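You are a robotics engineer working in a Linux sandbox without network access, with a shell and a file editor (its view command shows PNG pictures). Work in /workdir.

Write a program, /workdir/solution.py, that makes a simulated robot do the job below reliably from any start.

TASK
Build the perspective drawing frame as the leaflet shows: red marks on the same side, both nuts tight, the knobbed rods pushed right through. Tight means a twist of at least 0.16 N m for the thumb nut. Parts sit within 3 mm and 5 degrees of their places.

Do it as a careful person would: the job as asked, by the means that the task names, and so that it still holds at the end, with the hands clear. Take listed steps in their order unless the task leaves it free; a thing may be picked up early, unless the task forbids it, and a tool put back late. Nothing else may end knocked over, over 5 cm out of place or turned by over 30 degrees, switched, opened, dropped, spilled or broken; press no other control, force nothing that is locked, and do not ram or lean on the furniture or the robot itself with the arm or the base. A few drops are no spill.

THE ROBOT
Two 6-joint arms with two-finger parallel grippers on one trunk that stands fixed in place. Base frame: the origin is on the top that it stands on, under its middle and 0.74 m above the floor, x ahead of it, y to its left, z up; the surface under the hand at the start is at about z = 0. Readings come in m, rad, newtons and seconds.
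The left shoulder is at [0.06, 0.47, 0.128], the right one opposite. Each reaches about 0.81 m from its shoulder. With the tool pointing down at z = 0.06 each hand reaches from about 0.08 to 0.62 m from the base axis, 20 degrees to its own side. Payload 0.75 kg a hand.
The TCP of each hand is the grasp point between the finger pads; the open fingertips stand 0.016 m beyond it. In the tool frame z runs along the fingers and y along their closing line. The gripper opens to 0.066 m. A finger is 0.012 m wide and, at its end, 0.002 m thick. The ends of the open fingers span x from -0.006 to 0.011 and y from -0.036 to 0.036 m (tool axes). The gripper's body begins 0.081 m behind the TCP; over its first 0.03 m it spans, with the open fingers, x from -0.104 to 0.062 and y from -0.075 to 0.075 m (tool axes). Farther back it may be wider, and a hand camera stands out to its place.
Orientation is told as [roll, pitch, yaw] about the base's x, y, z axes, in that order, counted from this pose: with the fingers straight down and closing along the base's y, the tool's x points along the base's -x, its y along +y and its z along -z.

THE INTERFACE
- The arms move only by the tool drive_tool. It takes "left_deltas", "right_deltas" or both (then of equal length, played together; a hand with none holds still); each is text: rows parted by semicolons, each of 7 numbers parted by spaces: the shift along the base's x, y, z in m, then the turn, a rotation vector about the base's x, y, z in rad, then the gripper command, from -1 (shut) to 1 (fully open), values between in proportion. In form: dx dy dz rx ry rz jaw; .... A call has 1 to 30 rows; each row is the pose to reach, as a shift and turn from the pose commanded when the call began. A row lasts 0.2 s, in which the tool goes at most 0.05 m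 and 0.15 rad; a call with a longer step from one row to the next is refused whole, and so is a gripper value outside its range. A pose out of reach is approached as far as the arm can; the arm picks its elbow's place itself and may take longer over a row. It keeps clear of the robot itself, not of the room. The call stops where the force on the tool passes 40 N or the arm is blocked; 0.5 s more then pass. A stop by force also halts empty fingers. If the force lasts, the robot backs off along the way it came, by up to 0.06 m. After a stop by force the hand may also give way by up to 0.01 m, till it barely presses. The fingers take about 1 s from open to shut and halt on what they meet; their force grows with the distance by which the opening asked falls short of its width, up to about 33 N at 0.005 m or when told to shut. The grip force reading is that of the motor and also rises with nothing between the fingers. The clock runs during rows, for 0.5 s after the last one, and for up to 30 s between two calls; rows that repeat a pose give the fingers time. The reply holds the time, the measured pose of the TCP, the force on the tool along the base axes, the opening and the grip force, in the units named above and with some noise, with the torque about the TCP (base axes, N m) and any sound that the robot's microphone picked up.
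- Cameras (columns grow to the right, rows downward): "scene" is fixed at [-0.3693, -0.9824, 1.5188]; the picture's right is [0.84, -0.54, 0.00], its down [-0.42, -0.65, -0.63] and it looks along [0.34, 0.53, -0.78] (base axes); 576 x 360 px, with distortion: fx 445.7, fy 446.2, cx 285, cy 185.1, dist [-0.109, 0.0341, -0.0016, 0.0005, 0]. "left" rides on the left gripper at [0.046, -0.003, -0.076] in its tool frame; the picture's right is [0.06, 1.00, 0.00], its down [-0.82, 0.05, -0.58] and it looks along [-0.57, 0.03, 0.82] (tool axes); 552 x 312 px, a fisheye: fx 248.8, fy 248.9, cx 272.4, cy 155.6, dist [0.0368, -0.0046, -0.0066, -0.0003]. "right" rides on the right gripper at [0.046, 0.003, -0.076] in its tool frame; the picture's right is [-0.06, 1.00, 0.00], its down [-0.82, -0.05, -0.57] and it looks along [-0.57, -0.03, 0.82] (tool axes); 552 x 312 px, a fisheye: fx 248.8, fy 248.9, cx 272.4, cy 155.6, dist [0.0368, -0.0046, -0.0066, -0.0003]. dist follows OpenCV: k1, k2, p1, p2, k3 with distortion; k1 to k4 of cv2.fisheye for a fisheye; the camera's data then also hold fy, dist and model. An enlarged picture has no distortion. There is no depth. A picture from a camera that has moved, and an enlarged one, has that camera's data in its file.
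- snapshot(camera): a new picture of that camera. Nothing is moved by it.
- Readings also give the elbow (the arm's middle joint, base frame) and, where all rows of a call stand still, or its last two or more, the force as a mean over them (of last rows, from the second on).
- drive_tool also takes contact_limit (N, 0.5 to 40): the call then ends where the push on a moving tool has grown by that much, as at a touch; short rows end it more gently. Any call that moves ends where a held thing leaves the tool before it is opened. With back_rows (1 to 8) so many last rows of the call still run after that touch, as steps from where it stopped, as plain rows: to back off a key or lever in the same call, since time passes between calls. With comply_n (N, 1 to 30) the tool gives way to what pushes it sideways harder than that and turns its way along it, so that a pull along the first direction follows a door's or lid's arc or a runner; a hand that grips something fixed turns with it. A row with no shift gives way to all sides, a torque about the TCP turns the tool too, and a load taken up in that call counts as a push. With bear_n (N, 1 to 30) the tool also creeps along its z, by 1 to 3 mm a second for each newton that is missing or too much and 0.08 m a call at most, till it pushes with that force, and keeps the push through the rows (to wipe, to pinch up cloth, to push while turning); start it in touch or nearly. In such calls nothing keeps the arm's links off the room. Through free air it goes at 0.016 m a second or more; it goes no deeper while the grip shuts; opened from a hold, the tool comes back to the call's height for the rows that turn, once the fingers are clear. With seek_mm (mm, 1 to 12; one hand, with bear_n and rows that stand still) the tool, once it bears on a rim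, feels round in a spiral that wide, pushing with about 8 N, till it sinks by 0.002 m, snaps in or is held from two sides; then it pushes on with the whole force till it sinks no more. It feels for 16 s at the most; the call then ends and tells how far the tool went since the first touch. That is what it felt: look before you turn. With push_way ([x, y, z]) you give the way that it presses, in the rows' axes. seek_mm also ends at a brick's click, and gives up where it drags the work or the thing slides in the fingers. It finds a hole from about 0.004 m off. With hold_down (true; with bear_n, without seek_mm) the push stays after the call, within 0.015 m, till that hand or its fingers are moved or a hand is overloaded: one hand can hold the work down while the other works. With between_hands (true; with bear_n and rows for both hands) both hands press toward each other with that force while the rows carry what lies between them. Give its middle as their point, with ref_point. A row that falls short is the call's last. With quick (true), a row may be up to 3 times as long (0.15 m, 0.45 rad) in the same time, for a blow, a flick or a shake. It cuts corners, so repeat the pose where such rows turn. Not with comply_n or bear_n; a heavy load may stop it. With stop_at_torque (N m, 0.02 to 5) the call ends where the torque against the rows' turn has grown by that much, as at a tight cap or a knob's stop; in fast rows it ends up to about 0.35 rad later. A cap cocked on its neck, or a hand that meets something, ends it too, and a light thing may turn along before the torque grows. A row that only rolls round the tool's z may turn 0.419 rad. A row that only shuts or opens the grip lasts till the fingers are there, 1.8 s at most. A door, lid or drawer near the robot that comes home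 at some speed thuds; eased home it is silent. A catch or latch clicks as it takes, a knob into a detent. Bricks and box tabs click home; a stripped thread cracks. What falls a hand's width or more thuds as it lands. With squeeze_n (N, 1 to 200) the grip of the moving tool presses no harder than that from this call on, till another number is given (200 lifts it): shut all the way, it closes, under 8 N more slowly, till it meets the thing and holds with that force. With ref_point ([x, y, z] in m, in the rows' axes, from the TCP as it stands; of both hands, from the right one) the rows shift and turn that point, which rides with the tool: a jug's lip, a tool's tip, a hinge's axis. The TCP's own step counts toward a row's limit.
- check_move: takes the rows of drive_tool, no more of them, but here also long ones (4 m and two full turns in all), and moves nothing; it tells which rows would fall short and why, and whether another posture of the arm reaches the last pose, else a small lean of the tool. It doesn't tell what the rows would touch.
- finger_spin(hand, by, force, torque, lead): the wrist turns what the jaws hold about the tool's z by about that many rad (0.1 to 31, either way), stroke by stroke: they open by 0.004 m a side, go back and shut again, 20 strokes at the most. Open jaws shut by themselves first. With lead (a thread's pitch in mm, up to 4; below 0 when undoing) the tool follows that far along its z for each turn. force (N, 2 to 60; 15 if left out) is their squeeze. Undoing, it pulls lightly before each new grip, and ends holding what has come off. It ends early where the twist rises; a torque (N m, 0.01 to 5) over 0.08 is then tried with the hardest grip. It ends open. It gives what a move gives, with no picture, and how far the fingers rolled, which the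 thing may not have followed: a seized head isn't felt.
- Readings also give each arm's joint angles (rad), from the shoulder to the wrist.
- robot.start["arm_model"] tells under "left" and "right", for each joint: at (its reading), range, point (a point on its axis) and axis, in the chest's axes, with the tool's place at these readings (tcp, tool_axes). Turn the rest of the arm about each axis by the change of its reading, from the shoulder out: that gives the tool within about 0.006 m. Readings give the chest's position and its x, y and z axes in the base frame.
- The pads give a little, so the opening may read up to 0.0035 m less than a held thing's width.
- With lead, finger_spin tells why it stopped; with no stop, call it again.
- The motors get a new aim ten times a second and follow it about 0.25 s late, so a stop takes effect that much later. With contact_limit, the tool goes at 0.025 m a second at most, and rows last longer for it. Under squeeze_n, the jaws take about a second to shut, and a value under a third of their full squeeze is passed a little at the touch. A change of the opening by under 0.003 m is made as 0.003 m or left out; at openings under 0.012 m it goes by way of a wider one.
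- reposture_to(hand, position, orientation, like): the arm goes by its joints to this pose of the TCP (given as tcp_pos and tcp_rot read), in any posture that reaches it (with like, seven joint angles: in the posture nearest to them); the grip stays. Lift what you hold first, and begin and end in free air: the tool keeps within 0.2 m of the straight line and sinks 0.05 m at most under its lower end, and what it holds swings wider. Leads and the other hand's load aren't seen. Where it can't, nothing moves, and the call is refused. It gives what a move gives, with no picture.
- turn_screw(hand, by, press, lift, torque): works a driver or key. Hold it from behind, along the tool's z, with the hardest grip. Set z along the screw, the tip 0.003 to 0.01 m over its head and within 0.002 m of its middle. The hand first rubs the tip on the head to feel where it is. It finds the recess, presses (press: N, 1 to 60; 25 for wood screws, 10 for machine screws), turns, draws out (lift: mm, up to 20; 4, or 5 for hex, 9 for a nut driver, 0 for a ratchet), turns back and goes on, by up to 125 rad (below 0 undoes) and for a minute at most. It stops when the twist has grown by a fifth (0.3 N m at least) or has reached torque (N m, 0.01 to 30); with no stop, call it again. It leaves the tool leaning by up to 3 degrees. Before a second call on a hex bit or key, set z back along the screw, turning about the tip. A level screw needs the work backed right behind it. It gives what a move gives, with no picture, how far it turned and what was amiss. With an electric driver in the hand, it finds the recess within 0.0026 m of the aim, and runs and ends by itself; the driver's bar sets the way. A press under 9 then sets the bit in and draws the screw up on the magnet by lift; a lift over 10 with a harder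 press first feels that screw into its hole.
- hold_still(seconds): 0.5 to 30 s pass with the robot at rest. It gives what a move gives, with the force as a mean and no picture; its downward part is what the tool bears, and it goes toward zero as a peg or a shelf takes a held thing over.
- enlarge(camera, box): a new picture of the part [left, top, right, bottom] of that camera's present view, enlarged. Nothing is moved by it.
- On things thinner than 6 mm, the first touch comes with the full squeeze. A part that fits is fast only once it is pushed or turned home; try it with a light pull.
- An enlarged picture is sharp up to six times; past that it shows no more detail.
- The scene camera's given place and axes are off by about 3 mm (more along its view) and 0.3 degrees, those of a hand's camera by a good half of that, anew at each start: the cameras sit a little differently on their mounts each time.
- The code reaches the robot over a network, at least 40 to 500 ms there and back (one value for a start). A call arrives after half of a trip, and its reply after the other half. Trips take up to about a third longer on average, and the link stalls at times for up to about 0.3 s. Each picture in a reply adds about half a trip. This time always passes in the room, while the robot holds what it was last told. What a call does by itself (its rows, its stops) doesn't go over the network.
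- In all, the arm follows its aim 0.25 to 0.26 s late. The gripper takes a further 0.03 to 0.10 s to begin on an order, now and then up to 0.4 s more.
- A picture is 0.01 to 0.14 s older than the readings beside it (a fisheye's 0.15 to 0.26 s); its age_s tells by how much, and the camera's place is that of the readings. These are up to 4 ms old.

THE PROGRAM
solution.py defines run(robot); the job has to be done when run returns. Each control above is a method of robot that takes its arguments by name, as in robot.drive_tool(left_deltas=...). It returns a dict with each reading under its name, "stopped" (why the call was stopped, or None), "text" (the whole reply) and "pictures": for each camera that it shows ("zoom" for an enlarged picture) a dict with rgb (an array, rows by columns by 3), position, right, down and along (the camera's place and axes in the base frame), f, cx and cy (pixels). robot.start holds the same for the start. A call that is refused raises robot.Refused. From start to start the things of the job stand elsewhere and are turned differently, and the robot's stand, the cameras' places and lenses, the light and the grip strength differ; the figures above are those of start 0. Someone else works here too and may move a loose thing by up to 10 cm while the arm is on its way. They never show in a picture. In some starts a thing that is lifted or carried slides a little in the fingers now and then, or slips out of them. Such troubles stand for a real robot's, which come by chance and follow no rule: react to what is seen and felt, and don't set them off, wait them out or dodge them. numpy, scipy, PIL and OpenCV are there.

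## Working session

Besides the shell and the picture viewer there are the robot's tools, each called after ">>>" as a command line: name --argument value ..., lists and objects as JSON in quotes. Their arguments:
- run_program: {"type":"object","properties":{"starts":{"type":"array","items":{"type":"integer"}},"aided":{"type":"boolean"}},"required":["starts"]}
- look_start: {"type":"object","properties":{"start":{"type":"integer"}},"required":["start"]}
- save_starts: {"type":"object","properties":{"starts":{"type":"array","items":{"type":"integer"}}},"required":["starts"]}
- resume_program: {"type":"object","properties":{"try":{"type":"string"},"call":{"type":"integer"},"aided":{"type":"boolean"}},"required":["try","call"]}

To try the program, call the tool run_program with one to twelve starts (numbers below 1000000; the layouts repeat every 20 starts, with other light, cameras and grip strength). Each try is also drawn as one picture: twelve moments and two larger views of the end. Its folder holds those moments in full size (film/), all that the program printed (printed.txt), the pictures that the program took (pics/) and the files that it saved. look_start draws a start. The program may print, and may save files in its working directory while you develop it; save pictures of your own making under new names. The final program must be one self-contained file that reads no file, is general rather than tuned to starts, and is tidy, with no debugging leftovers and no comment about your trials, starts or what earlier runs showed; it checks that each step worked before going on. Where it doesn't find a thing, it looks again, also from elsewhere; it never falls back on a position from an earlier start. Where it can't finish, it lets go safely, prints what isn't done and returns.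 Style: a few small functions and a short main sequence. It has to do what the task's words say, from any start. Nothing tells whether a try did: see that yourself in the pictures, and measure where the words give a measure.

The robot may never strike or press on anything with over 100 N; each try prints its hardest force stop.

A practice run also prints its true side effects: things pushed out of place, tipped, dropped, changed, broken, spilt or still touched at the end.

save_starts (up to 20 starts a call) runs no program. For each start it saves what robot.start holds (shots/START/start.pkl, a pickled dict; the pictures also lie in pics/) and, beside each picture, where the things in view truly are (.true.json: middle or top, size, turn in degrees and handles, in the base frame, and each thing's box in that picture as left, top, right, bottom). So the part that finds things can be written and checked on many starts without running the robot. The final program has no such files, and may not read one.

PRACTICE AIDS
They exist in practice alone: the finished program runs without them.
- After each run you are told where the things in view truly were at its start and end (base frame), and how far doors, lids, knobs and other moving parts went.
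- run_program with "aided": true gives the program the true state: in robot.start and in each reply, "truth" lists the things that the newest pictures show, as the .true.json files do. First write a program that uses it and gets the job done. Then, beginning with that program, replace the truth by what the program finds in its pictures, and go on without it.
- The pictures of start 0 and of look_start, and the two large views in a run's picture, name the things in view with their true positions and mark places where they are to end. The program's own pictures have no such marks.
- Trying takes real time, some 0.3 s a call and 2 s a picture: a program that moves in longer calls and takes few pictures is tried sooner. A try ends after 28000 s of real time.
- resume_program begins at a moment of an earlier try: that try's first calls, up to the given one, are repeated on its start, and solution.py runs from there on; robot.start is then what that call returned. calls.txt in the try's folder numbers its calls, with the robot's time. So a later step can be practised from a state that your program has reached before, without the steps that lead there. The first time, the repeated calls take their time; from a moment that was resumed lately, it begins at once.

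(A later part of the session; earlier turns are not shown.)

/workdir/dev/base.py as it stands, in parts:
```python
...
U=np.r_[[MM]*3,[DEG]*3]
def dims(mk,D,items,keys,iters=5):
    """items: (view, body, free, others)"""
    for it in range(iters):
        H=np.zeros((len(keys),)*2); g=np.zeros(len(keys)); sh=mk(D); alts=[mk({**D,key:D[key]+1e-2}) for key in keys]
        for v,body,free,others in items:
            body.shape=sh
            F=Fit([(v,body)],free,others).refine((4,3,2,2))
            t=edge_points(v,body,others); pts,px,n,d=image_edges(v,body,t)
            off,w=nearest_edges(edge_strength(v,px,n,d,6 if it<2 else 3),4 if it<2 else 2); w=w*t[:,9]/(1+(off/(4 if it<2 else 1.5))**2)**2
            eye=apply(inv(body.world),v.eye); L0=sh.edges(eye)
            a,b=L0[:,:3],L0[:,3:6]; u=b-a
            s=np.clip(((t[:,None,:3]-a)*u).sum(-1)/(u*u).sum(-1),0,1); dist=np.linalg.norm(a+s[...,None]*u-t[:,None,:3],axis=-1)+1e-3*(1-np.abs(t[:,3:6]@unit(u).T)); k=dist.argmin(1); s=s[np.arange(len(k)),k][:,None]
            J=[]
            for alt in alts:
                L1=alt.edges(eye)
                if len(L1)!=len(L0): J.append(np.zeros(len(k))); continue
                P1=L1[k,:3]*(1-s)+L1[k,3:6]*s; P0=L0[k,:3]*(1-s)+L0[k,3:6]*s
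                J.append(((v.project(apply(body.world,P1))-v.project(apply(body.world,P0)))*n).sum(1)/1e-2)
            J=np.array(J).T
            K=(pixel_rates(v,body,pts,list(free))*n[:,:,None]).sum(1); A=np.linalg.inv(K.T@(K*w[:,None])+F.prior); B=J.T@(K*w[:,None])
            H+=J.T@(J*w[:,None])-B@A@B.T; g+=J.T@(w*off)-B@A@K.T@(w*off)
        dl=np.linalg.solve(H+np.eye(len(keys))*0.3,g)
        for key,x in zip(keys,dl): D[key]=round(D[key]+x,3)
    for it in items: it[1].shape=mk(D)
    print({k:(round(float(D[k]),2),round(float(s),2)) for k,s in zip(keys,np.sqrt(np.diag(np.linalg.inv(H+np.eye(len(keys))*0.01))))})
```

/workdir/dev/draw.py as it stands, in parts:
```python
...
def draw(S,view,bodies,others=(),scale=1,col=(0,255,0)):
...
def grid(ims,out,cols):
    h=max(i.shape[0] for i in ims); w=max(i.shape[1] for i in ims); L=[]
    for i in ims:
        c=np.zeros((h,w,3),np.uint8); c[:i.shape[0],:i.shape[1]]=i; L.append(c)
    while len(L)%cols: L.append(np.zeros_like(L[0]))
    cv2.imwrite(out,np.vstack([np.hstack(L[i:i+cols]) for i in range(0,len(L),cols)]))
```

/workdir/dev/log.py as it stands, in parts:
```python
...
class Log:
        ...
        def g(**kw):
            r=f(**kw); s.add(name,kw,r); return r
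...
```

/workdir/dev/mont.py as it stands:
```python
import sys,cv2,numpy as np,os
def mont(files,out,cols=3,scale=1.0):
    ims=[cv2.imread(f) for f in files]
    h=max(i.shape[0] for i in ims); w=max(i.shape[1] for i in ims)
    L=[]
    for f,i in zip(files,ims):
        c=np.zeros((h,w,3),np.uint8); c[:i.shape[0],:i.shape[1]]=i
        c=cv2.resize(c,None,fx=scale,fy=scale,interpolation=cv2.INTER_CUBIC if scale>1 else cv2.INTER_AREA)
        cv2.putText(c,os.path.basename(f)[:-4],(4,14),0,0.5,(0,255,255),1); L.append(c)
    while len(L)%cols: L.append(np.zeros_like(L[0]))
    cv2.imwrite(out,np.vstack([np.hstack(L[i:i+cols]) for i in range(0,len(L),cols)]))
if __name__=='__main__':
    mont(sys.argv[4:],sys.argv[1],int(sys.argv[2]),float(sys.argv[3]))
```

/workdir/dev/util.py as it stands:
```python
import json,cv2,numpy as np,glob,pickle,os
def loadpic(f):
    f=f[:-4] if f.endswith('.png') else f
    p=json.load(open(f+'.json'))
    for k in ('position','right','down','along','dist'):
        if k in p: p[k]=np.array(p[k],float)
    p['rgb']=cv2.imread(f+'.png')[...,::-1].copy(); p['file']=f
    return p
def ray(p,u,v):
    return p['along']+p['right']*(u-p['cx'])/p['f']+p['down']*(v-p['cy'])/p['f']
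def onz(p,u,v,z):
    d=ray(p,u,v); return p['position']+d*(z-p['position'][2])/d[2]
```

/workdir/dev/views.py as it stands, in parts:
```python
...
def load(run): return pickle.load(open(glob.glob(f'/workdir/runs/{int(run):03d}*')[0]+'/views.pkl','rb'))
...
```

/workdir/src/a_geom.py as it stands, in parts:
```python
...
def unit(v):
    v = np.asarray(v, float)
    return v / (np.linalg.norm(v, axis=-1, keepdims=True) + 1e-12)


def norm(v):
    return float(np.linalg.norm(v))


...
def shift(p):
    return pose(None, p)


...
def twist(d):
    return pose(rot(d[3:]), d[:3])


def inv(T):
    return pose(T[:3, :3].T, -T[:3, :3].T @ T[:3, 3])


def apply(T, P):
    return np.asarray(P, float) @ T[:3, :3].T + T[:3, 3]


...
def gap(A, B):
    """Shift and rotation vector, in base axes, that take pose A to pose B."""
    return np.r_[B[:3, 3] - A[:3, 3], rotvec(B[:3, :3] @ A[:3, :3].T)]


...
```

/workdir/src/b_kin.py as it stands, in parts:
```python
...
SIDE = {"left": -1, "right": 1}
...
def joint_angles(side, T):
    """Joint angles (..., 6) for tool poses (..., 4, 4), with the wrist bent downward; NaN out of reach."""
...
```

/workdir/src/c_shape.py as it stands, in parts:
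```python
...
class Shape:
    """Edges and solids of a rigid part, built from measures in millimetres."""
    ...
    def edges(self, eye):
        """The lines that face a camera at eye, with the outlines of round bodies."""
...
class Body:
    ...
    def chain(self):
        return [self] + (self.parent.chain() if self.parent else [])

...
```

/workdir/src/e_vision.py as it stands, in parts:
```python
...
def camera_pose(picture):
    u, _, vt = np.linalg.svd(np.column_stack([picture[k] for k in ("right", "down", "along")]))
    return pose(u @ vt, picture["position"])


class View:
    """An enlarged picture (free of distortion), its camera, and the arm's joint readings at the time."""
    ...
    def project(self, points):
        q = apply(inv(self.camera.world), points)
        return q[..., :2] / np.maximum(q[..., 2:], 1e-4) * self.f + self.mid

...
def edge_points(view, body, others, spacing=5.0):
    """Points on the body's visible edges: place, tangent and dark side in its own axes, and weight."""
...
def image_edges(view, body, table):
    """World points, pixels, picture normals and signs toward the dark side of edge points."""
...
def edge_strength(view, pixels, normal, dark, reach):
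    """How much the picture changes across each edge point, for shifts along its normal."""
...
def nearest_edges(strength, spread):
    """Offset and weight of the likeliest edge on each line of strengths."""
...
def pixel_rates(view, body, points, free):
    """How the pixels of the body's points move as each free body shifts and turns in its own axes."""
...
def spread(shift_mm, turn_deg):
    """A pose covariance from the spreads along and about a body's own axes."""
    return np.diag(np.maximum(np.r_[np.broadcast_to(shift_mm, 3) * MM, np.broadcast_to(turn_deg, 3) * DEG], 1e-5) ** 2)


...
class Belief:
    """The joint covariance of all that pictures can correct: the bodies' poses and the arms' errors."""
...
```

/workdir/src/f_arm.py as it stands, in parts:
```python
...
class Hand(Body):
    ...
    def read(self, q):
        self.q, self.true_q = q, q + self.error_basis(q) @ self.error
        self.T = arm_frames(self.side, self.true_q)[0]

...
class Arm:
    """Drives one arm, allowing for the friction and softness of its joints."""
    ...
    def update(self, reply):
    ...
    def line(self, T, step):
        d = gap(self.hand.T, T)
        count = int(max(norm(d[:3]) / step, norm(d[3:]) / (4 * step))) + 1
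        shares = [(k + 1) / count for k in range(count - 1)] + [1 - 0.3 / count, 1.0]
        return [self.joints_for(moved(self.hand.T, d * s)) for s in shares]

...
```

>>> run_program --starts '[100,101,102,103,104,105,106,107,108,109]' --aided true

```text
start 100: the program ran to its end; ended at 32 s after 26 calls; force stops 0; side effects: none; picture: runs/011_start100/film.png
truly, at the start (base frame, m): weighted base board middle [0.271, -0.028, 0.019], turned 1.0 degrees; drilled upright middle [0.37, 0.285, 0.09], turned -91.0 degrees; drilled upright middle [0.369, 0.22, 0.09], turned -91.0 degrees; plain grid rod middle [0.298, 0.289, 0.085], turned -91.0 degrees; plain grid rod middle [0.297, 0.244, 0.085], turned -91.0 degrees; plain grid rod middle [0.296, 0.199, 0.085], turned -91.0 degrees; sight post middle [0.213, 0.323, 0.031], turned -69.0 degrees; peep sight middle [0.297, 0.151, 0.043], turned -91.0 degrees; knobbed grid rod middle [0.34, -0.387, 0.02], turned 170.0 degrees; knobbed grid rod middle [0.389, -0.395, 0.02], turned 170.0 degrees; head rail middle [0.145, -0.246, 0.008], turned 132.0 degrees; thumb nut middle [0.443, -0.135, 0.009], turned 166.0 degrees; thumb nut middle [0.472, -0.278, 0.009], turned -139.0 degrees; drilled stand middle [0.334, 0.215, 0.015], turned -91.0 degrees; notched rest middle [0.365, -0.388, 0.012], turned -99.0 degrees; leaflet middle [0.622, -0.15, 0.133], turned -95.0 degrees
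truly, at the end (base frame, m): weighted base board middle [0.271, -0.028, 0.019], turned 1.0 degrees; drilled upright middle [0.37, 0.285, 0.09], turned -91.0 degrees; drilled upright middle [0.369, 0.22, 0.09], turned -91.0 degrees; plain grid rod middle [0.298, 0.289, 0.085], turned -91.0 degrees; plain grid rod middle [0.297, 0.244, 0.085], turned -91.0 degrees; plain grid rod middle [0.296, 0.199, 0.085], turned -91.0 degrees; sight post middle [0.213, 0.323, 0.031], turned -69.0 degrees; peep sight middle [0.297, 0.151, 0.043], turned -91.0 degrees; knobbed grid rod middle [0.34, -0.387, 0.02], turned 170.0 degrees; knobbed grid rod middle [0.389, -0.395, 0.02], turned 170.0 degrees; head rail middle [0.145, -0.246, 0.008], turned 132.0 degrees; thumb nut middle [0.443, -0.135, 0.009], turned 166.0 degrees; thumb nut middle [0.472, -0.278, 0.009], turned -139.0 degrees; notched rest middle [0.365, -0.388, 0.012], turned -99.0 degrees; drilled stand middle [0.334, 0.215, 0.015], turned -91.0 degrees

start 101: the program ran to its end; ended at 33 s after 26 calls; force stops 0; side effects: none; picture: runs/011_start101/film.png
truly, at the start (base frame, m): weighted base board middle [0.309, 0.025, 0.019], turned -92.0 degrees; drilled upright middle [0.291, 0.362, 0.09], turned -106.0 degrees; drilled upright middle [0.273, 0.299, 0.09], turned -106.0 degrees; plain grid rod middle [0.222, 0.384, 0.085], turned -106.0 degrees; plain grid rod middle [0.21, 0.341, 0.085], turned -106.0 degrees; plain grid rod middle [0.198, 0.297, 0.085], turned -106.0 degrees; sight post middle [0.371, 0.189, 0.031], turned 121.0 degrees; peep sight middle [0.187, 0.25, 0.043], turned -106.0 degrees; knobbed grid rod middle [0.221, -0.251, 0.02], turned 164.0 degrees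; knobbed grid rod middle [0.269, -0.264, 0.02], turned 164.0 degrees; head rail middle [0.132, -0.128, 0.008], turned -95.0 degrees; thumb nut middle [0.346, -0.181, 0.009], turned 34.0 degrees; thumb nut middle [0.368, -0.232, 0.009], turned -156.0 degrees; drilled stand middle [0.238, 0.304, 0.015], turned -106.0 degrees; notched rest middle [0.246, -0.254, 0.012], turned -106.0 degrees; leaflet middle [0.583, 0.017, 0.133], turned -90.0 degrees
truly, at the end (base frame, m): weighted base board middle [0.309, 0.025, 0.019], turned -92.0 degrees; drilled upright middle [0.291, 0.362, 0.09], turned -106.0 degrees; drilled upright middle [0.273, 0.299, 0.09], turned -106.0 degrees; plain grid rod middle [0.222, 0.384, 0.085], turned -106.0 degrees; plain grid rod middle [0.21, 0.341, 0.085], turned -106.0 degrees; plain grid rod middle [0.198, 0.297, 0.085], turned -106.0 degrees; sight post middle [0.371, 0.189, 0.031], turned 121.0 degrees; peep sight middle [0.187, 0.25, 0.043], turned -106.0 degrees; knobbed grid rod middle [0.221, -0.251, 0.02], turned 164.0 degrees; knobbed grid rod middle [0.269, -0.264, 0.02], turned 164.0 degrees; head rail middle [0.132, -0.128, 0.008], turned -95.0 degrees; thumb nut middle [0.346, -0.181, 0.009], turned 34.0 degrees; thumb nut middle [0.368, -0.232, 0.009], turned -156.0 degrees; drilled stand middle [0.238, 0.304, 0.015], turned -106.0 degrees; notched rest middle [0.246, -0.254, 0.012], turned -106.0 degrees

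start 102: the program ran to its end; ended at 32 s after 26 calls; force stops 0; side effects: none; picture: runs/011_start102/film.png
truly, at the start (base frame, m): weighted base board middle [0.334, -0.016, 0.019], turned -81.0 degrees; drilled upright middle [0.275, 0.359, 0.09], turned -57.0 degrees; drilled upright middle [0.31, 0.305, 0.09], turned -57.0 degrees; plain grid rod middle [0.213, 0.322, 0.085], turned -57.0 degrees; plain grid rod middle [0.237, 0.285, 0.085], turned -57.0 degrees; plain grid rod middle [0.262, 0.247, 0.085], turned -57.0 degrees; sight post middle [0.508, 0.033, 0.031], turned 1.0 degrees; peep sight middle [0.29, 0.208, 0.043], turned -57.0 degrees; knobbed grid rod middle [0.334, -0.307, 0.02], turned -171.0 degrees; knobbed grid rod middle [0.384, -0.299, 0.02], turned -171.0 degrees; head rail middle [0.118, -0.235, 0.008], turned 95.0 degrees; thumb nut middle [0.468, -0.188, 0.009], turned 154.0 degrees; thumb nut middle [0.505, -0.277, 0.009], turned 102.0 degrees; notched rest middle [0.359, -0.3, 0.012], turned -81.0 degrees; drilled stand middle [0.284, 0.282, 0.015], turned -57.0 degrees; leaflet middle [0.643, -0.002, 0.133], turned -91.0 degrees
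truly, at the end (base frame, m): weighted base board middle [0.334, -0.016, 0.019], turned -81.0 degrees; drilled upright middle [0.275, 0.359, 0.09], turned -57.0 degrees; drilled upright middle [0.31, 0.305, 0.09], turned -57.0 degrees; plain grid rod middle [0.213, 0.322, 0.085], turned -57.0 degrees; plain grid rod middle [0.237, 0.285, 0.085], turned -57.0 degrees; plain grid rod middle [0.262, 0.247, 0.085], turned -57.0 degrees; sight post middle [0.508, 0.033, 0.031], turned 1.0 degrees; peep sight middle [0.29, 0.208, 0.043], turned -57.0 degrees; knobbed grid rod middle [0.334, -0.307, 0.02], turned -171.0 degrees; knobbed grid rod middle [0.384, -0.299, 0.02], turned -171.0 degrees; head rail middle [0.118, -0.235, 0.008], turned 95.0 degrees; thumb nut middle [0.468, -0.188, 0.009], turned 154.0 degrees; thumb nut middle [0.505, -0.277, 0.009], turned 102.0 degrees; drilled stand middle [0.284, 0.282, 0.015], turned -57.0 degrees; notched rest middle [0.359, -0.3, 0.012], turned -81.0 degrees

start 103: the program ran to its end; ended at 35 s after 26 calls; force stops 0; side effects: none; picture: runs/011_start103/film.png
truly, at the start (base frame, m): weighted base board middle [0.384, 0.043, 0.019], turned 177.0 degrees; drilled upright middle [0.252, 0.345, 0.09], turned -90.0 degrees; drilled upright middle [0.252, 0.28, 0.09], turned -90.0 degrees; plain grid rod middle [0.18, 0.348, 0.085], turned -90.0 degrees; plain grid rod middle [0.18, 0.303, 0.085], turned -90.0 degrees; plain grid rod middle [0.18, 0.258, 0.085], turned -90.0 degrees; sight post middle [0.47, 0.186, 0.031], turned 12.0 degrees; peep sight middle [0.183, 0.21, 0.043], turned -90.0 degrees; knobbed grid rod middle [0.315, -0.228, 0.02], turned -177.0 degrees; knobbed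 grid rod middle [0.365, -0.225, 0.02], turned -177.0 degrees; head rail middle [0.178, -0.237, 0.008], turned -140.0 degrees; thumb nut middle [0.427, -0.106, 0.009], turned 26.0 degrees; thumb nut middle [0.542, -0.184, 0.009], turned -160.0 degrees; drilled stand middle [0.217, 0.275, 0.015], turned -90.0 degrees; notched rest middle [0.339, -0.224, 0.012], turned -86.0 degrees; leaflet middle [0.645, 0.146, 0.133], turned -91.0 degrees
truly, at the end (base frame, m): weighted base board middle [0.384, 0.043, 0.019], turned 177.0 degrees; drilled upright middle [0.252, 0.345, 0.09], turned -90.0 degrees; drilled upright middle [0.252, 0.28, 0.09], turned -90.0 degrees; plain grid rod middle [0.18, 0.348, 0.085], turned -90.0 degrees; plain grid rod middle [0.18, 0.303, 0.085], turned -90.0 degrees; plain grid rod middle [0.18, 0.258, 0.085], turned -90.0 degrees; sight post middle [0.47, 0.186, 0.031], turned 12.0 degrees; peep sight middle [0.183, 0.21, 0.043], turned -90.0 degrees; knobbed grid rod middle [0.315, -0.228, 0.02], turned -177.0 degrees; knobbed grid rod middle [0.365, -0.225, 0.02], turned -177.0 degrees; head rail middle [0.178, -0.237, 0.008], turned -140.0 degrees; thumb nut middle [0.427, -0.106, 0.009], turned 26.0 degrees; thumb nut middle [0.542, -0.184, 0.009], turned -160.0 degrees; drilled stand middle [0.217, 0.275, 0.015], turned -90.0 degrees; notched rest middle [0.339, -0.224, 0.012], turned -86.0 degrees

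start 104: the program ran to its end; ended at 31 s after 26 calls; force stops 0; side effects: none; picture: runs/011_start104/film.png
truly, at the start (base frame, m): weighted base board middle [0.226, 0.078, 0.019], turned -28.0 degrees; drilled upright middle [0.293, 0.442, 0.09], turned -55.0 degrees; drilled upright middle [0.33, 0.389, 0.09], turned -55.0 degrees; plain grid rod middle [0.232, 0.403, 0.085], turned -55.0 degrees; plain grid rod middle [0.258, 0.366, 0.085], turned -55.0 degrees; plain grid rod middle [0.283, 0.329, 0.085], turned -55.0 degrees; sight post middle [0.444, 0.126, 0.031], turned -110.0 degrees; peep sight middle [0.312, 0.291, 0.043], turned -55.0 degrees; knobbed grid rod middle [0.31, -0.225, 0.02], turned 175.0 degrees; knobbed grid rod middle [0.36, -0.229, 0.02], turned 175.0 degrees; head rail middle [0.186, -0.225, 0.008], turned -108.0 degrees; thumb nut middle [0.454, -0.097, 0.009], turned -21.0 degrees; thumb nut middle [0.519, -0.143, 0.009], turned -116.0 degrees; leaflet middle [0.586, 0.153, 0.133], turned -89.0 degrees; drilled stand middle [0.304, 0.365, 0.015], turned -55.0 degrees; notched rest middle [0.335, -0.224, 0.012], turned -95.0 degrees
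truly, at the end (base frame, m): weighted base board middle [0.226, 0.078, 0.019], turned -28.0 degrees; drilled upright middle [0.293, 0.442, 0.09], turned -55.0 degrees; drilled upright middle [0.33, 0.389, 0.09], turned -55.0 degrees; plain grid rod middle [0.232, 0.403, 0.085], turned -55.0 degrees; plain grid rod middle [0.258, 0.366, 0.085], turned -55.0 degrees; plain grid rod middle [0.283, 0.329, 0.085], turned -55.0 degrees; sight post middle [0.444, 0.126, 0.031], turned -110.0 degrees; peep sight middle [0.312, 0.291, 0.043], turned -55.0 degrees; knobbed grid rod middle [0.31, -0.225, 0.02], turned 175.0 degrees; knobbed grid rod middle [0.36, -0.229, 0.02], turned 175.0 degrees; head rail middle [0.186, -0.225, 0.008], turned -108.0 degrees; thumb nut middle [0.454, -0.097, 0.009], turned -21.0 degrees; thumb nut middle [0.519, -0.143, 0.009], turned -116.0 degrees; drilled stand middle [0.304, 0.365, 0.015], turned -55.0 degrees; notched rest middle [0.335, -0.224, 0.012], turned -95.0 degrees

start 105: the program ran to its end; ended at 32 s after 26 calls; force stops 0; side effects: none; picture: runs/011_start105/film.png
truly, at the start (base frame, m): weighted base board middle [0.342, 0.003, 0.019], turned -91.0 degrees; drilled upright middle [0.354, 0.362, 0.09], turned -98.0 degrees; drilled upright middle [0.345, 0.297, 0.09], turned -98.0 degrees; plain grid rod middle [0.283, 0.375, 0.085], turned -98.0 degrees; plain grid rod middle [0.277, 0.33, 0.085], turned -98.0 degrees; plain grid rod middle [0.271, 0.286, 0.085], turned -98.0 degrees; sight post middle [0.212, 0.254, 0.031], turned 94.0 degrees; peep sight middle [0.266, 0.238, 0.043], turned -98.0 degrees; knobbed grid rod middle [0.325, -0.323, 0.02], turned 171.0 degrees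; knobbed grid rod middle [0.374, -0.33, 0.02], turned 171.0 degrees; head rail middle [0.169, -0.274, 0.008], turned -75.0 degrees; thumb nut middle [0.372, -0.174, 0.009], turned 70.0 degrees; thumb nut middle [0.456, -0.153, 0.009], turned 141.0 degrees; drilled stand middle [0.31, 0.297, 0.015], turned -98.0 degrees; notched rest middle [0.35, -0.323, 0.012], turned -98.0 degrees; leaflet middle [0.656, 0.005, 0.133], turned -90.0 degrees
truly, at the end (base frame, m): weighted base board middle [0.342, 0.003, 0.019], turned -91.0 degrees; drilled upright middle [0.354, 0.362, 0.09], turned -98.0 degrees; drilled upright middle [0.345, 0.297, 0.09], turned -98.0 degrees; plain grid rod middle [0.283, 0.375, 0.085], turned -98.0 degrees; plain grid rod middle [0.277, 0.33, 0.085], turned -98.0 degrees; plain grid rod middle [0.271, 0.286, 0.085], turned -98.0 degrees; sight post middle [0.212, 0.254, 0.031], turned 94.0 degrees; peep sight middle [0.266, 0.238, 0.043], turned -98.0 degrees; knobbed grid rod middle [0.325, -0.323, 0.02], turned 171.0 degrees; knobbed grid rod middle [0.374, -0.33, 0.02], turned 171.0 degrees; head rail middle [0.169, -0.274, 0.008], turned -75.0 degrees; thumb nut middle [0.372, -0.174, 0.009], turned 70.0 degrees; thumb nut middle [0.456, -0.153, 0.009], turned 141.0 degrees; drilled stand middle [0.31, 0.297, 0.015], turned -98.0 degrees; notched rest middle [0.35, -0.323, 0.012], turned -98.0 degrees

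start 106: the program ran to its end; ended at 30 s after 26 calls; force stops 0; side effects: none; picture: runs/011_start106/film.png
truly, at the start (base frame, m): weighted base board middle [0.361, -0.023, 0.019], turned -89.0 degrees; drilled upright middle [0.412, 0.36, 0.09], turned -82.0 degrees; drilled upright middle [0.421, 0.295, 0.09], turned -82.0 degrees; plain grid rod middle [0.34, 0.352, 0.085], turned -82.0 degrees; plain grid rod middle [0.347, 0.308, 0.085], turned -82.0 degrees; plain grid rod middle [0.353, 0.263, 0.085], turned -82.0 degrees; sight post middle [0.183, -0.083, 0.031], turned 15.0 degrees; peep sight middle [0.362, 0.216, 0.043], turned -82.0 degrees; knobbed grid rod middle [0.362, -0.316, 0.02], turned -173.0 degrees; knobbed grid rod middle [0.412, -0.309, 0.02], turned -173.0 degrees; head rail middle [0.099, -0.204, 0.008], turned -69.0 degrees; thumb nut middle [0.499, -0.174, 0.009], turned -58.0 degrees; thumb nut middle [0.533, -0.322, 0.009], turned 93.0 degrees; notched rest middle [0.386, -0.31, 0.012], turned -82.0 degrees; drilled stand middle [0.388, 0.285, 0.015], turned -82.0 degrees
truly, at the end (base frame, m): weighted base board middle [0.361, -0.023, 0.019], turned -89.0 degrees; drilled upright middle [0.412, 0.36, 0.09], turned -82.0 degrees; drilled upright middle [0.421, 0.295, 0.09], turned -82.0 degrees; plain grid rod middle [0.34, 0.352, 0.085], turned -82.0 degrees; plain grid rod middle [0.347, 0.308, 0.085], turned -82.0 degrees; plain grid rod middle [0.353, 0.263, 0.085], turned -82.0 degrees; sight post middle [0.183, -0.083, 0.031], turned 15.0 degrees; peep sight middle [0.362, 0.216, 0.043], turned -82.0 degrees; knobbed grid rod middle [0.362, -0.316, 0.02], turned -173.0 degrees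; knobbed grid rod middle [0.412, -0.309, 0.02], turned -173.0 degrees; head rail middle [0.099, -0.204, 0.008], turned -69.0 degrees; thumb nut middle [0.533, -0.322, 0.009], turned 93.0 degrees; notched rest middle [0.386, -0.31, 0.012], turned -82.0 degrees; drilled stand middle [0.388, 0.285, 0.015], turned -82.0 degrees

start 107: the program ran to its end; ended at 40 s after 26 calls; force stops 0; side effects: none; picture: runs/011_start107/film.png
truly, at the start (base frame, m): weighted base board middle [0.247, 0.069, 0.019], turned -13.0 degrees; drilled upright middle [0.474, 0.381, 0.09], turned -104.0 degrees; drilled upright middle [0.459, 0.318, 0.09], turned -104.0 degrees; plain grid rod middle [0.405, 0.401, 0.085], turned -104.0 degrees; plain grid rod middle [0.394, 0.357, 0.085], turned -104.0 degrees; plain grid rod middle [0.383, 0.314, 0.085], turned -104.0 degrees; sight post middle [0.258, 0.476, 0.031], turned -58.0 degrees; peep sight middle [0.374, 0.267, 0.043], turned -104.0 degrees; knobbed grid rod middle [0.339, -0.227, 0.02], turned -156.0 degrees; knobbed grid rod middle [0.385, -0.206, 0.02], turned -156.0 degrees; head rail middle [0.146, -0.204, 0.008], turned 105.0 degrees; thumb nut middle [0.46, -0.041, 0.009], turned 31.0 degrees; thumb nut middle [0.476, -0.103, 0.009], turned 148.0 degrees; drilled stand middle [0.423, 0.321, 0.015], turned -104.0 degrees; notched rest middle [0.361, -0.214, 0.012], turned -65.0 degrees; leaflet middle [0.652, 0.062, 0.133], turned -89.0 degrees
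truly, at the end (base frame, m): weighted base board middle [0.247, 0.069, 0.019], turned -13.0 degrees; drilled upright middle [0.474, 0.381, 0.09], turned -104.0 degrees; drilled upright middle [0.459, 0.318, 0.09], turned -104.0 degrees; plain grid rod middle [0.405, 0.401, 0.085], turned -104.0 degrees; plain grid rod middle [0.394, 0.357, 0.085], turned -104.0 degrees; plain grid rod middle [0.383, 0.314, 0.085], turned -104.0 degrees; sight post middle [0.258, 0.476, 0.031], turned -58.0 degrees; peep sight middle [0.374, 0.267, 0.043], turned -104.0 degrees; knobbed grid rod middle [0.339, -0.227, 0.02], turned -156.0 degrees; knobbed grid rod middle [0.385, -0.206, 0.02], turned -156.0 degrees; head rail middle [0.146, -0.204, 0.008], turned 105.0 degrees; thumb nut middle [0.46, -0.041, 0.009], turned 31.0 degrees; thumb nut middle [0.476, -0.103, 0.009], turned 148.0 degrees; drilled stand middle [0.423, 0.321, 0.015], turned -104.0 degrees; notched rest middle [0.361, -0.214, 0.012], turned -65.0 degrees

start 108: the program ran to its end; ended at 33 s after 26 calls; force stops 0; side effects: none; picture: runs/011_start108/film.png
truly, at the start (base frame, m): weighted base board middle [0.371, -0.044, 0.019], turned 10.0 degrees; drilled upright middle [0.404, 0.27, 0.09], turned -91.0 degrees; drilled upright middle [0.403, 0.205, 0.09], turned -91.0 degrees; plain grid rod middle [0.332, 0.274, 0.085], turned -91.0 degrees; plain grid rod middle [0.332, 0.229, 0.085], turned -91.0 degrees; plain grid rod middle [0.331, 0.184, 0.085], turned -91.0 degrees; sight post middle [0.182, 0.154, 0.031], turned -60.0 degrees; peep sight middle [0.332, 0.136, 0.043], turned -91.0 degrees; knobbed grid rod middle [0.315, -0.37, 0.02], turned 176.0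 degrees; knobbed grid rod middle [0.365, -0.373, 0.02], turned 176.0 degrees; head rail middle [0.219, -0.334, 0.008], turned -79.0 degrees; thumb nut middle [0.477, -0.239, 0.009], turned -95.0 degrees; thumb nut middle [0.605, -0.367, 0.009], turned -73.0 degrees; drilled stand middle [0.368, 0.2, 0.015], turned -91.0 degrees; notched rest middle [0.34, -0.368, 0.012], turned -93.0 degrees; leaflet middle [0.651, -0.052, 0.133], turned -91.0 degrees
truly, at the end (base frame, m): weighted base board middle [0.371, -0.044, 0.019], turned 10.0 degrees; drilled upright middle [0.404, 0.27, 0.09], turned -91.0 degrees; drilled upright middle [0.403, 0.205, 0.09], turned -91.0 degrees; plain grid rod middle [0.332, 0.274, 0.085], turned -91.0 degrees; plain grid rod middle [0.332, 0.229, 0.085], turned -91.0 degrees; plain grid rod middle [0.331, 0.184, 0.085], turned -91.0 degrees; sight post middle [0.182, 0.154, 0.031], turned -60.0 degrees; peep sight middle [0.332, 0.136, 0.043], turned -91.0 degrees; knobbed grid rod middle [0.315, -0.37, 0.02], turned 176.0 degrees; knobbed grid rod middle [0.365, -0.373, 0.02], turned 176.0 degrees; head rail middle [0.219, -0.334, 0.008], turned -79.0 degrees; thumb nut middle [0.605, -0.367, 0.009], turned -73.0 degrees; notched rest middle [0.34, -0.368, 0.012], turned -93.0 degrees; drilled stand middle [0.368, 0.2, 0.015], turned -91.0 degrees

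start 109: the program ran to its end; ended at 36 s after 26 calls; force stops 0; side effects: none; picture: runs/011_start109/film.png
truly, at the start (base frame, m): weighted base board middle [0.308, 0.022, 0.019], turned -98.0 degrees; drilled upright middle [0.42, 0.358, 0.09], turned -107.0 degrees; drilled upright middle [0.401, 0.296, 0.09], turned -107.0 degrees; plain grid rod middle [0.352, 0.382, 0.085], turned -107.0 degrees; plain grid rod middle [0.339, 0.339, 0.085], turned -107.0 degrees; plain grid rod middle [0.326, 0.295, 0.085], turned -107.0 degrees; sight post middle [0.145, 0.29, 0.031], turned -136.0 degrees; peep sight middle [0.314, 0.249, 0.043], turned -107.0 degrees; knobbed grid rod middle [0.29, -0.267, 0.02], turned 174.0 degrees; knobbed grid rod middle [0.34, -0.272, 0.02], turned 174.0 degrees; head rail middle [0.102, -0.236, 0.008], turned -101.0 degrees; thumb nut middle [0.42, -0.163, 0.009], turned 69.0 degrees; thumb nut middle [0.51, -0.153, 0.009], turned 147.0 degrees; notched rest middle [0.315, -0.266, 0.012], turned -96.0 degrees; drilled stand middle [0.366, 0.301, 0.015], turned -107.0 degrees; leaflet middle [0.592, 0.096, 0.133], turned -87.0 degrees
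truly, at the end (base frame, m): weighted base board middle [0.308, 0.022, 0.019], turned -98.0 degrees; drilled upright middle [0.42, 0.358, 0.09], turned -107.0 degrees; drilled upright middle [0.401, 0.296, 0.09], turned -107.0 degrees; plain grid rod middle [0.352, 0.382, 0.085], turned -107.0 degrees; plain grid rod middle [0.339, 0.339, 0.085], turned -107.0 degrees; plain grid rod middle [0.326, 0.295, 0.085], turned -107.0 degrees; sight post middle [0.145, 0.29, 0.031], turned -136.0 degrees; peep sight middle [0.314, 0.249, 0.043], turned -107.0 degrees; knobbed grid rod middle [0.29, -0.267, 0.02], turned 174.0 degrees; knobbed grid rod middle [0.34, -0.272, 0.02], turned 174.0 degrees; head rail middle [0.102, -0.236, 0.008], turned -101.0 degrees; thumb nut middle [0.42, -0.163, 0.009], turned 69.0 degrees; drilled stand middle [0.366, 0.301, 0.015], turned -107.0 degrees; notched rest middle [0.315, -0.266, 0.012], turned -96.0 degrees
```

```bash
cd /workdir && ls runs/011_start100/pics | head -30 | tr '\n' ' '; F=""; for s in 100 101 102 103 104 105 106 107 108 109; do a=($(ls runs/011_start$s/pics/*zoom.png)); F="$F ${a[1]} ${a[8]}"; done; python3 dev/mont.py v/a.png 5 0.5 $F
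```

```text
000_left.json 000_left.png 000_right.json 000_right.png 000_scene.json 000_scene.png 005_zoom.json 005_zoom.png 007_zoom.json 007_zoom.png 009_zoom.json 009_zoom.png 012_zoom.json 012_zoom.png 014_zoom.json 014_zoom.png 017_zoom.json 017_zoom.png 019_zoom.json 019_zoom.png 021_zoom.json 021_zoom.png 024_zoom.json 024_zoom.png 026_zoom.json 026_zoom.png 028_zoom.json 028_zoom.png 031_zoom.json 031_zoom.png 
```

View /workdir/v/a.png

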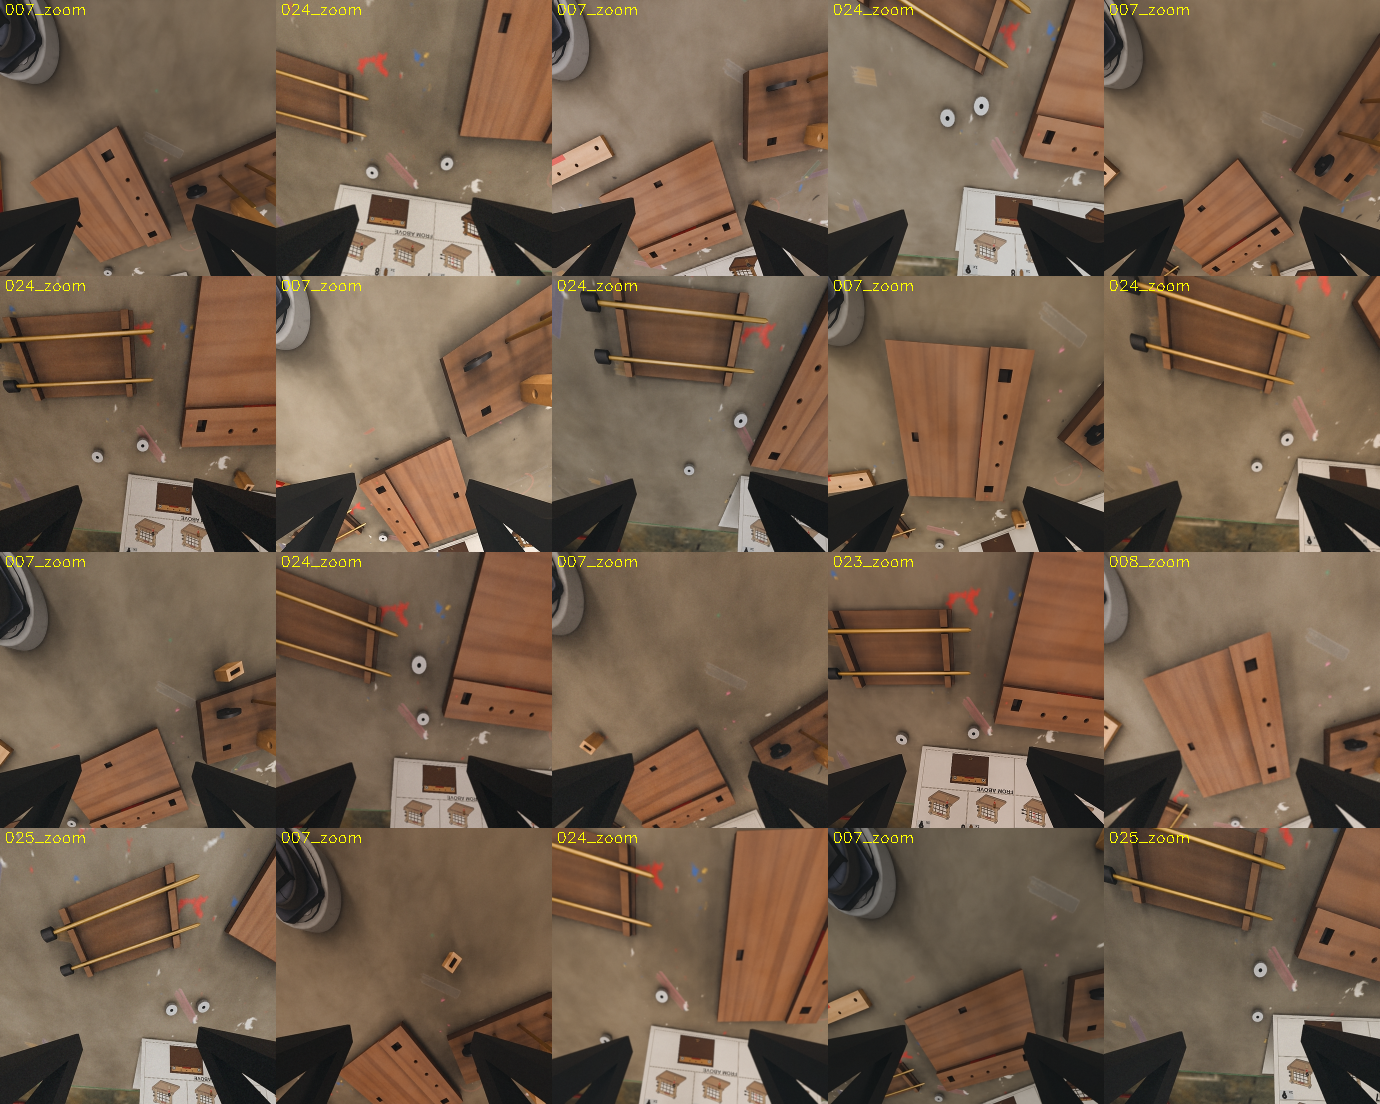

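```bash
cd /workdir && cat > dev/rec.py <<'EOF'
from base import *
import json
class Replay:
    """Gives back the logged replies of a run, in order."""
    class Refused(Exception): pass
    class End(BaseException): pass
    def __init__(s,run):
        s.dir=glob.glob(f'/workdir/runs/{run}*')[0]; s.log=pickle.load(open(s.dir+'/log.pkl','rb')); s.k=0
        zooms=iter(sorted(glob.glob(s.dir+'/pics/*_zoom.png'),key=lambda f:int(os.path.basename(f).split('_')[0])))
        for n,kw,d in s.log:
            if n=='enlarge': d['pictures']['zoom']['file']=next(zooms,None)
        s.start=s.log[0][2]
        for c,p in s.start['pictures'].items(): p['rgb']=np.zeros((312,552,3),np.uint8)
    def get(s,k):
        d=s.log[k][2]
        if s.log[k][0]=='enlarge':
            p=dict(d['pictures']['zoom']); p['rgb']=cv2.imread(p['file'])[...,::-1].copy(); d={**d,'pictures':{'zoom':p}}
        return d
    def __getattr__(s,name):
        def call(**kw):
            s.k+=1
            if s.k>=len(s.log) or s.log[s.k][0]!=name: raise s.End(f'{s.k} {name}')
            return s.get(s.k)
        return call
def truth(start): return json.load(open(f'/workdir/shots/{start%20}/pics/000_scene.true.json'))['things']
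def survey_views(run):
    R=Replay(run); B=Belief(); arms={k:Arm(R,k,B) for k in SIDE}; views=[]
    for k,(n,kw,d) in enumerate(R.log[1:],1):
        if n=='enlarge':
            a=arms[kw['camera']]; p=R.get(k)['pictures']['zoom']; v=View(p,a.camera,joint_angles(a.side,camera_pose(p)@inv(a.mount))); v.arm=a; v.opening=a.opening; views.append(v)
        else:
            for a in arms.values(): a.update(d)
    return B,arms,views
def recall(v):
    v.arm.hand.read(v.joints)
    for f,s in zip(v.arm.fingers,(-1,1)): f.T=shift(Y*s*v.opening/2)
EOF
cat > /tmp/t.py <<'EOF'
import sys; sys.path.insert(0,'/workdir/dev')
from rec import *
ims=[]
for run in ('011_start103','011_start107'):
    B,arms,V=survey_views(run)
    for v in (V[0],V[5],V[11]):
        recall(v); im=(255*(v.rgb[...,::-1]/255)**0.55).astype(np.uint8).copy()
        for b in v.arm.fingers:
            px=v.project(apply(b.world,b.shape.corners[0][:8])).astype(np.int32); cv2.polylines(im,[cv2.convexHull(px)],True,(255,200,0),1)
        ims.append(im[200:])
grid(ims,'/workdir/v/a.png',3)
EOF
python3 /tmp/t.py
```

```text
(no output)
```

View /workdir/v/a.png

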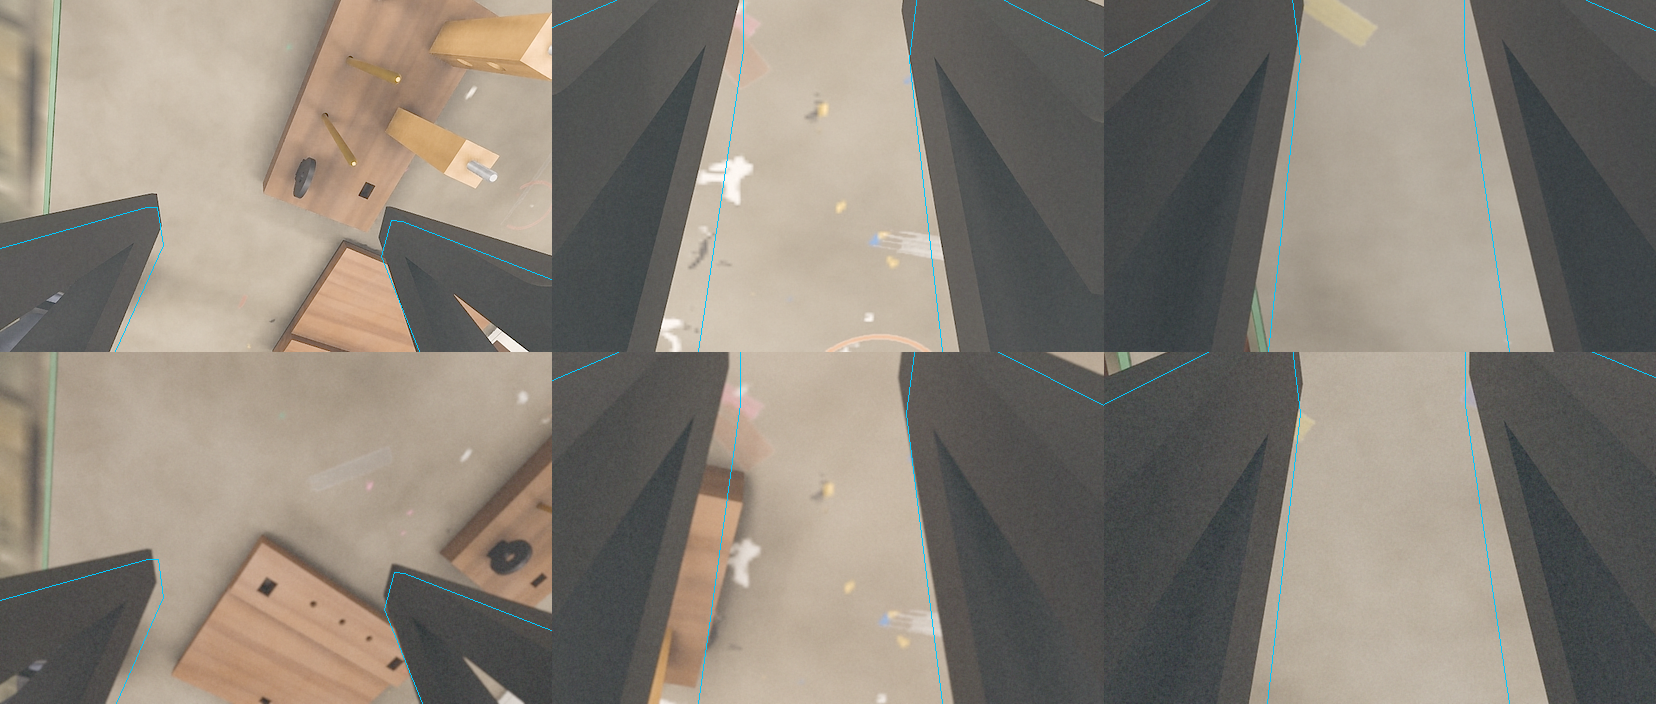

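```bash
cd /workdir && python3 - <<'EOF'
s=open('dev/base.py').read()
s=s[:s.index('def dims')]+'''def dims(D,keys,items,free,reaches=(8,6,4,3,2,2),prior=0.1):
    """items: (view, body, make_shape(D), others, setup); free: {body: cov}"""
    bodies=list(free); first=[b.T for b in bodies]; n=len(keys); N=n+6*len(bodies)
    for reach in reaches:
        H=np.zeros((N,N)); g=np.zeros(N); shares=[]
        for v,body,mk,others,setup in items:
            if setup: setup()
            sh=body.shape=mk(D); t=edge_points(v,body,others)
            if not len(t): continue
            pts,px,nrm,d=image_edges(v,body,t)
            off,w=nearest_edges(edge_strength(v,px,nrm,d,reach),0.7*reach); shares.append(((w>0)&(np.abs(off)<1.3)).mean()); w=w*t[:,9]/(1+(off/(0.6*reach))**2)**2
            eye=apply(inv(body.world),v.eye); L0=sh.edges(eye); a,b=L0[:,:3],L0[:,3:6]; u=b-a
            s=np.clip(((t[:,None,:3]-a)*u).sum(-1)/(u*u).sum(-1),0,1); dist=np.linalg.norm(a+s[...,None]*u-t[:,None,:3],axis=-1)+1e-3*(1-np.abs(t[:,3:6]@unit(u).T)); k=dist.argmin(1); s=s[np.arange(len(k)),k][:,None]
            J=np.zeros((len(k),N))
            for i,key in enumerate(keys):
                L1=mk({**D,key:D[key]+1e-2}).edges(eye)
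                if len(L1)!=len(L0): continue
                J[:,i]=((v.project(apply(body.world,L1[k,:3]*(1-s)+L1[k,3:6]*s))-v.project(apply(body.world,L0[k,:3]*(1-s)+L0[k,3:6]*s)))*nrm).sum(1)/1e-2
            for i,f in enumerate(bodies):
                if f in body.chain()+v.camera.chain(): J[:,n+6*i:n+6*i+6]=(pixel_rates(v,body,pts,[f])*nrm[:,:,None]).sum(1)
            H+=J.T@(J*w[:,None]); g+=J.T@(w*off)
        for i,(f,T) in enumerate(zip(bodies,first)):
            sl=slice(n+6*i,n+6*i+6); P=np.linalg.inv(free[f]); H[sl,sl]+=P; g[sl]-=P@gap(np.eye(4),inv(T)@f.T)
        H[:n,:n]+=np.eye(n)*prior; dl=np.linalg.solve(H,g)
        for key,x in zip(keys,dl): D[key]=D[key]+x
        for i,f in enumerate(bodies): f.T=f.T@twist(dl[n+6*i:n+6*i+6])
    print({k:(round(float(D[k]),2),round(float(s),2)) for k,s in zip(keys,np.sqrt(np.diag(np.linalg.inv(H))))},'share',np.percentile(shares,[0,10,50]))
'''
open('dev/base.py','w').write(s)
EOF
cat > dev/m3.py <<'EOF'
from rec import *
D=dict(xa=8.5,xb=-3.5,z=17,t=2,ix=-10,iy=4,ox=14,oy=24,y0=0)
def mk(sign):
    def f(D):
        a,b,c=(D['xa'],sign*D['y0'],D['z']),(D['xb'],sign*D['y0'],D['z']),(D['xa'],sign*D['t'],D['z'])
        sh=Shape().line(a,b,-Z,dark=Y*sign).line(b,(D['ix'],sign*D['iy'],-25),-Z,dark=Y*sign).line(c,(D['ox'],sign*D['oy'],-25),-Z,dark=Y*sign)
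        return sh
    return f
items=[];free={}
for s in range(100,110):
    B,arms,V=survey_views(f'011_start{s}')
    for v in (V[3],V[4],V[5],V[9],V[10],V[11]):
        v.tone=v.tone[...,:]; free[v.camera]=spread(2,0.2)
        for f,sg in zip(v.arm.fingers,(-1,1)): items.append((v,f,mk(sg),[],lambda v=v:recall(v)))
first={c:c.T for c in free}
dims(D,list(D),items,free,(30,25,20,15,10,8,6,4,3,2,2))
E=np.array([np.r_[c.T[:3,3]-first[c][:3,3],gap(first[c],c.T)[3:]]/U for c in free]); print(E.mean(0),E.std(0)); print(E[::2].mean(0),E[1::2].mean(0))
ims=[]
for v,f,m,o,su in (items[0],items[4],items[22],items[34],items[38],items[40]): su(); ims.append(draw(S,v,v.arm.fingers)[60:])
grid(ims,'/workdir/v/a.png',6); im=cv2.imread('/workdir/v/a.png'); cv2.imwrite('/workdir/v/a.png',cv2.resize(im,None,fx=0.5,fy=0.5,interpolation=cv2.INTER_AREA))
EOF
python3 dev/m3.py
```

```text
{'xa': (7.28, 0.44), 'xb': (-0.89, 0.44), 'z': (15.96, 0.45), 't': (5.3, 0.23), 'ix': (-15.88, 0.46), 'iy': (4.07, 0.05), 'ox': (15.85, 0.46), 'oy': (22.64, 0.4), 'y0': (-0.13, 0.01)} share [0.08 0.5  0.76]
[ 0.01  0.19  0.   -0.16 -0.   -0.01] [1.6  1.14 2.26 0.21 0.09 0.31]
[ 0.27 -0.35 -0.04 -0.26 -0.   -0.12] [-0.25  0.73  0.04 -0.05 -0.    0.09]
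```

```bash
cd /workdir && python3 - <<'EOF'
s=open('dev/m3.py').read()
s=s[:s.index('ims=[]')]+'''ims=[]
for v,f,m,o,su in (items[0],items[4],items[38],items[40]):
    su(); v.rgb=255*(v.rgb/255)**0.55; im=draw(S,v,v.arm.fingers,scale=1.3); ims.append(im[330:] if v.opening>0.05 else im[100:100+388])
grid(ims,'/workdir/v/a.png',2)
'''
open('dev/m3.py','w').write(s)
EOF
python3 dev/m3.py >/dev/null
```

```text
(no output)
```

View /workdir/v/a.png

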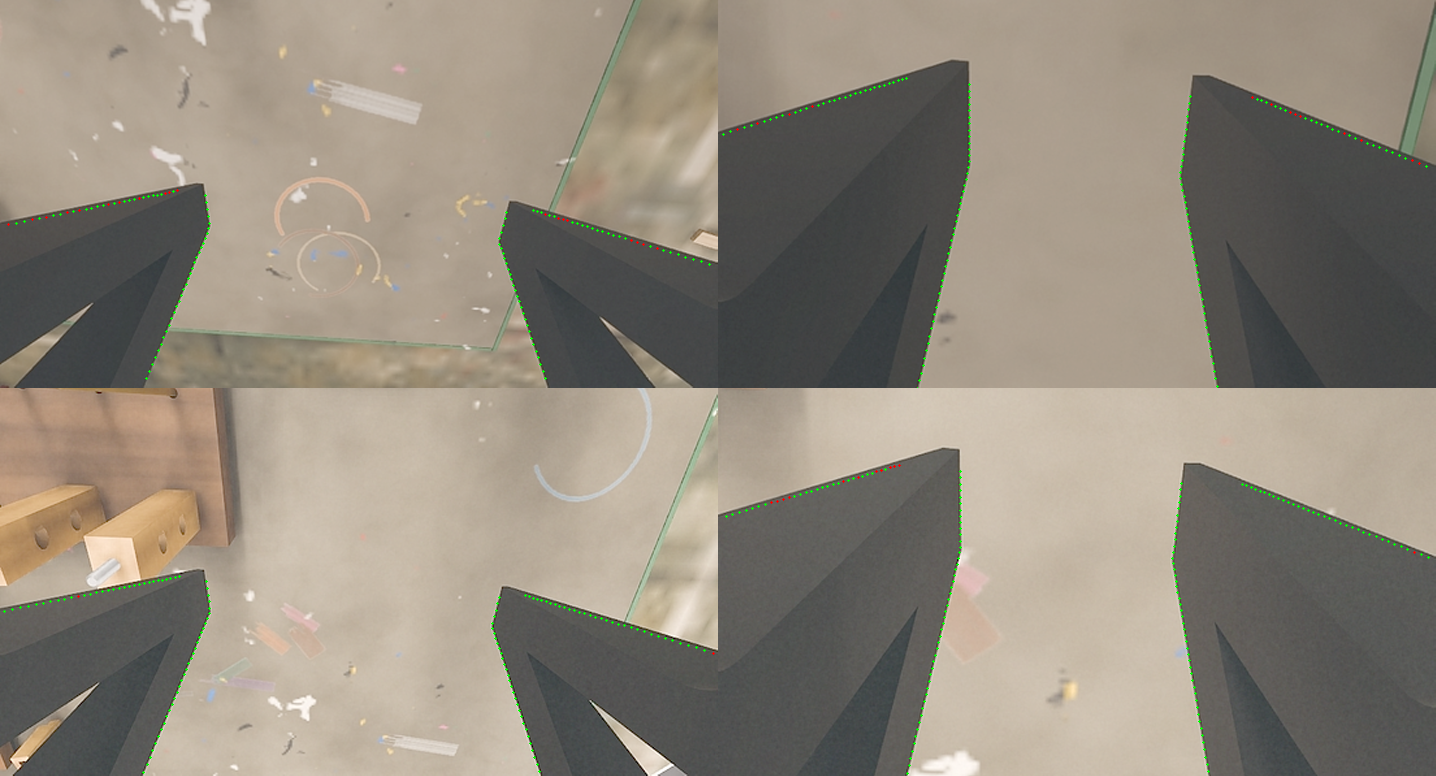

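```bash
cd /workdir && sed -i 's/^D=dict(xa.*/D=dict(xa=9.2,xb=-0.9,z=16,t=1.8,ix=-15.9,iy=4,ox=17.5,oy=22,y0=0)/; s/v.tone=v.tone\[...,:\];/v.tone=tones(np.maximum(cv2.GaussianBlur(v.rgb,(0,0),0.8),0)+30)*np.float32([1,0,0]);/' dev/m3.py && python3 dev/m3.py
```

```text
{'xa': (9.4, 0.44), 'xb': (-1.12, 0.44), 'z': (16.03, 0.45), 't': (8.07, 0.34), 'ix': (-16.1, 0.46), 'iy': (4.06, 0.05), 'ox': (24.94, 0.47), 'oy': (5.42, 0.26), 'y0': (-0.13, 0.01)} share [0.47 0.58 0.65]
[ 0.    0.21  0.   -0.11 -0.   -0.1 ] [1.86 1.16 2.18 0.16 0.07 0.11]
[ 0.05 -0.29 -0.08 -0.25  0.01 -0.07] [-0.05  0.72  0.09  0.02 -0.01 -0.13]
```

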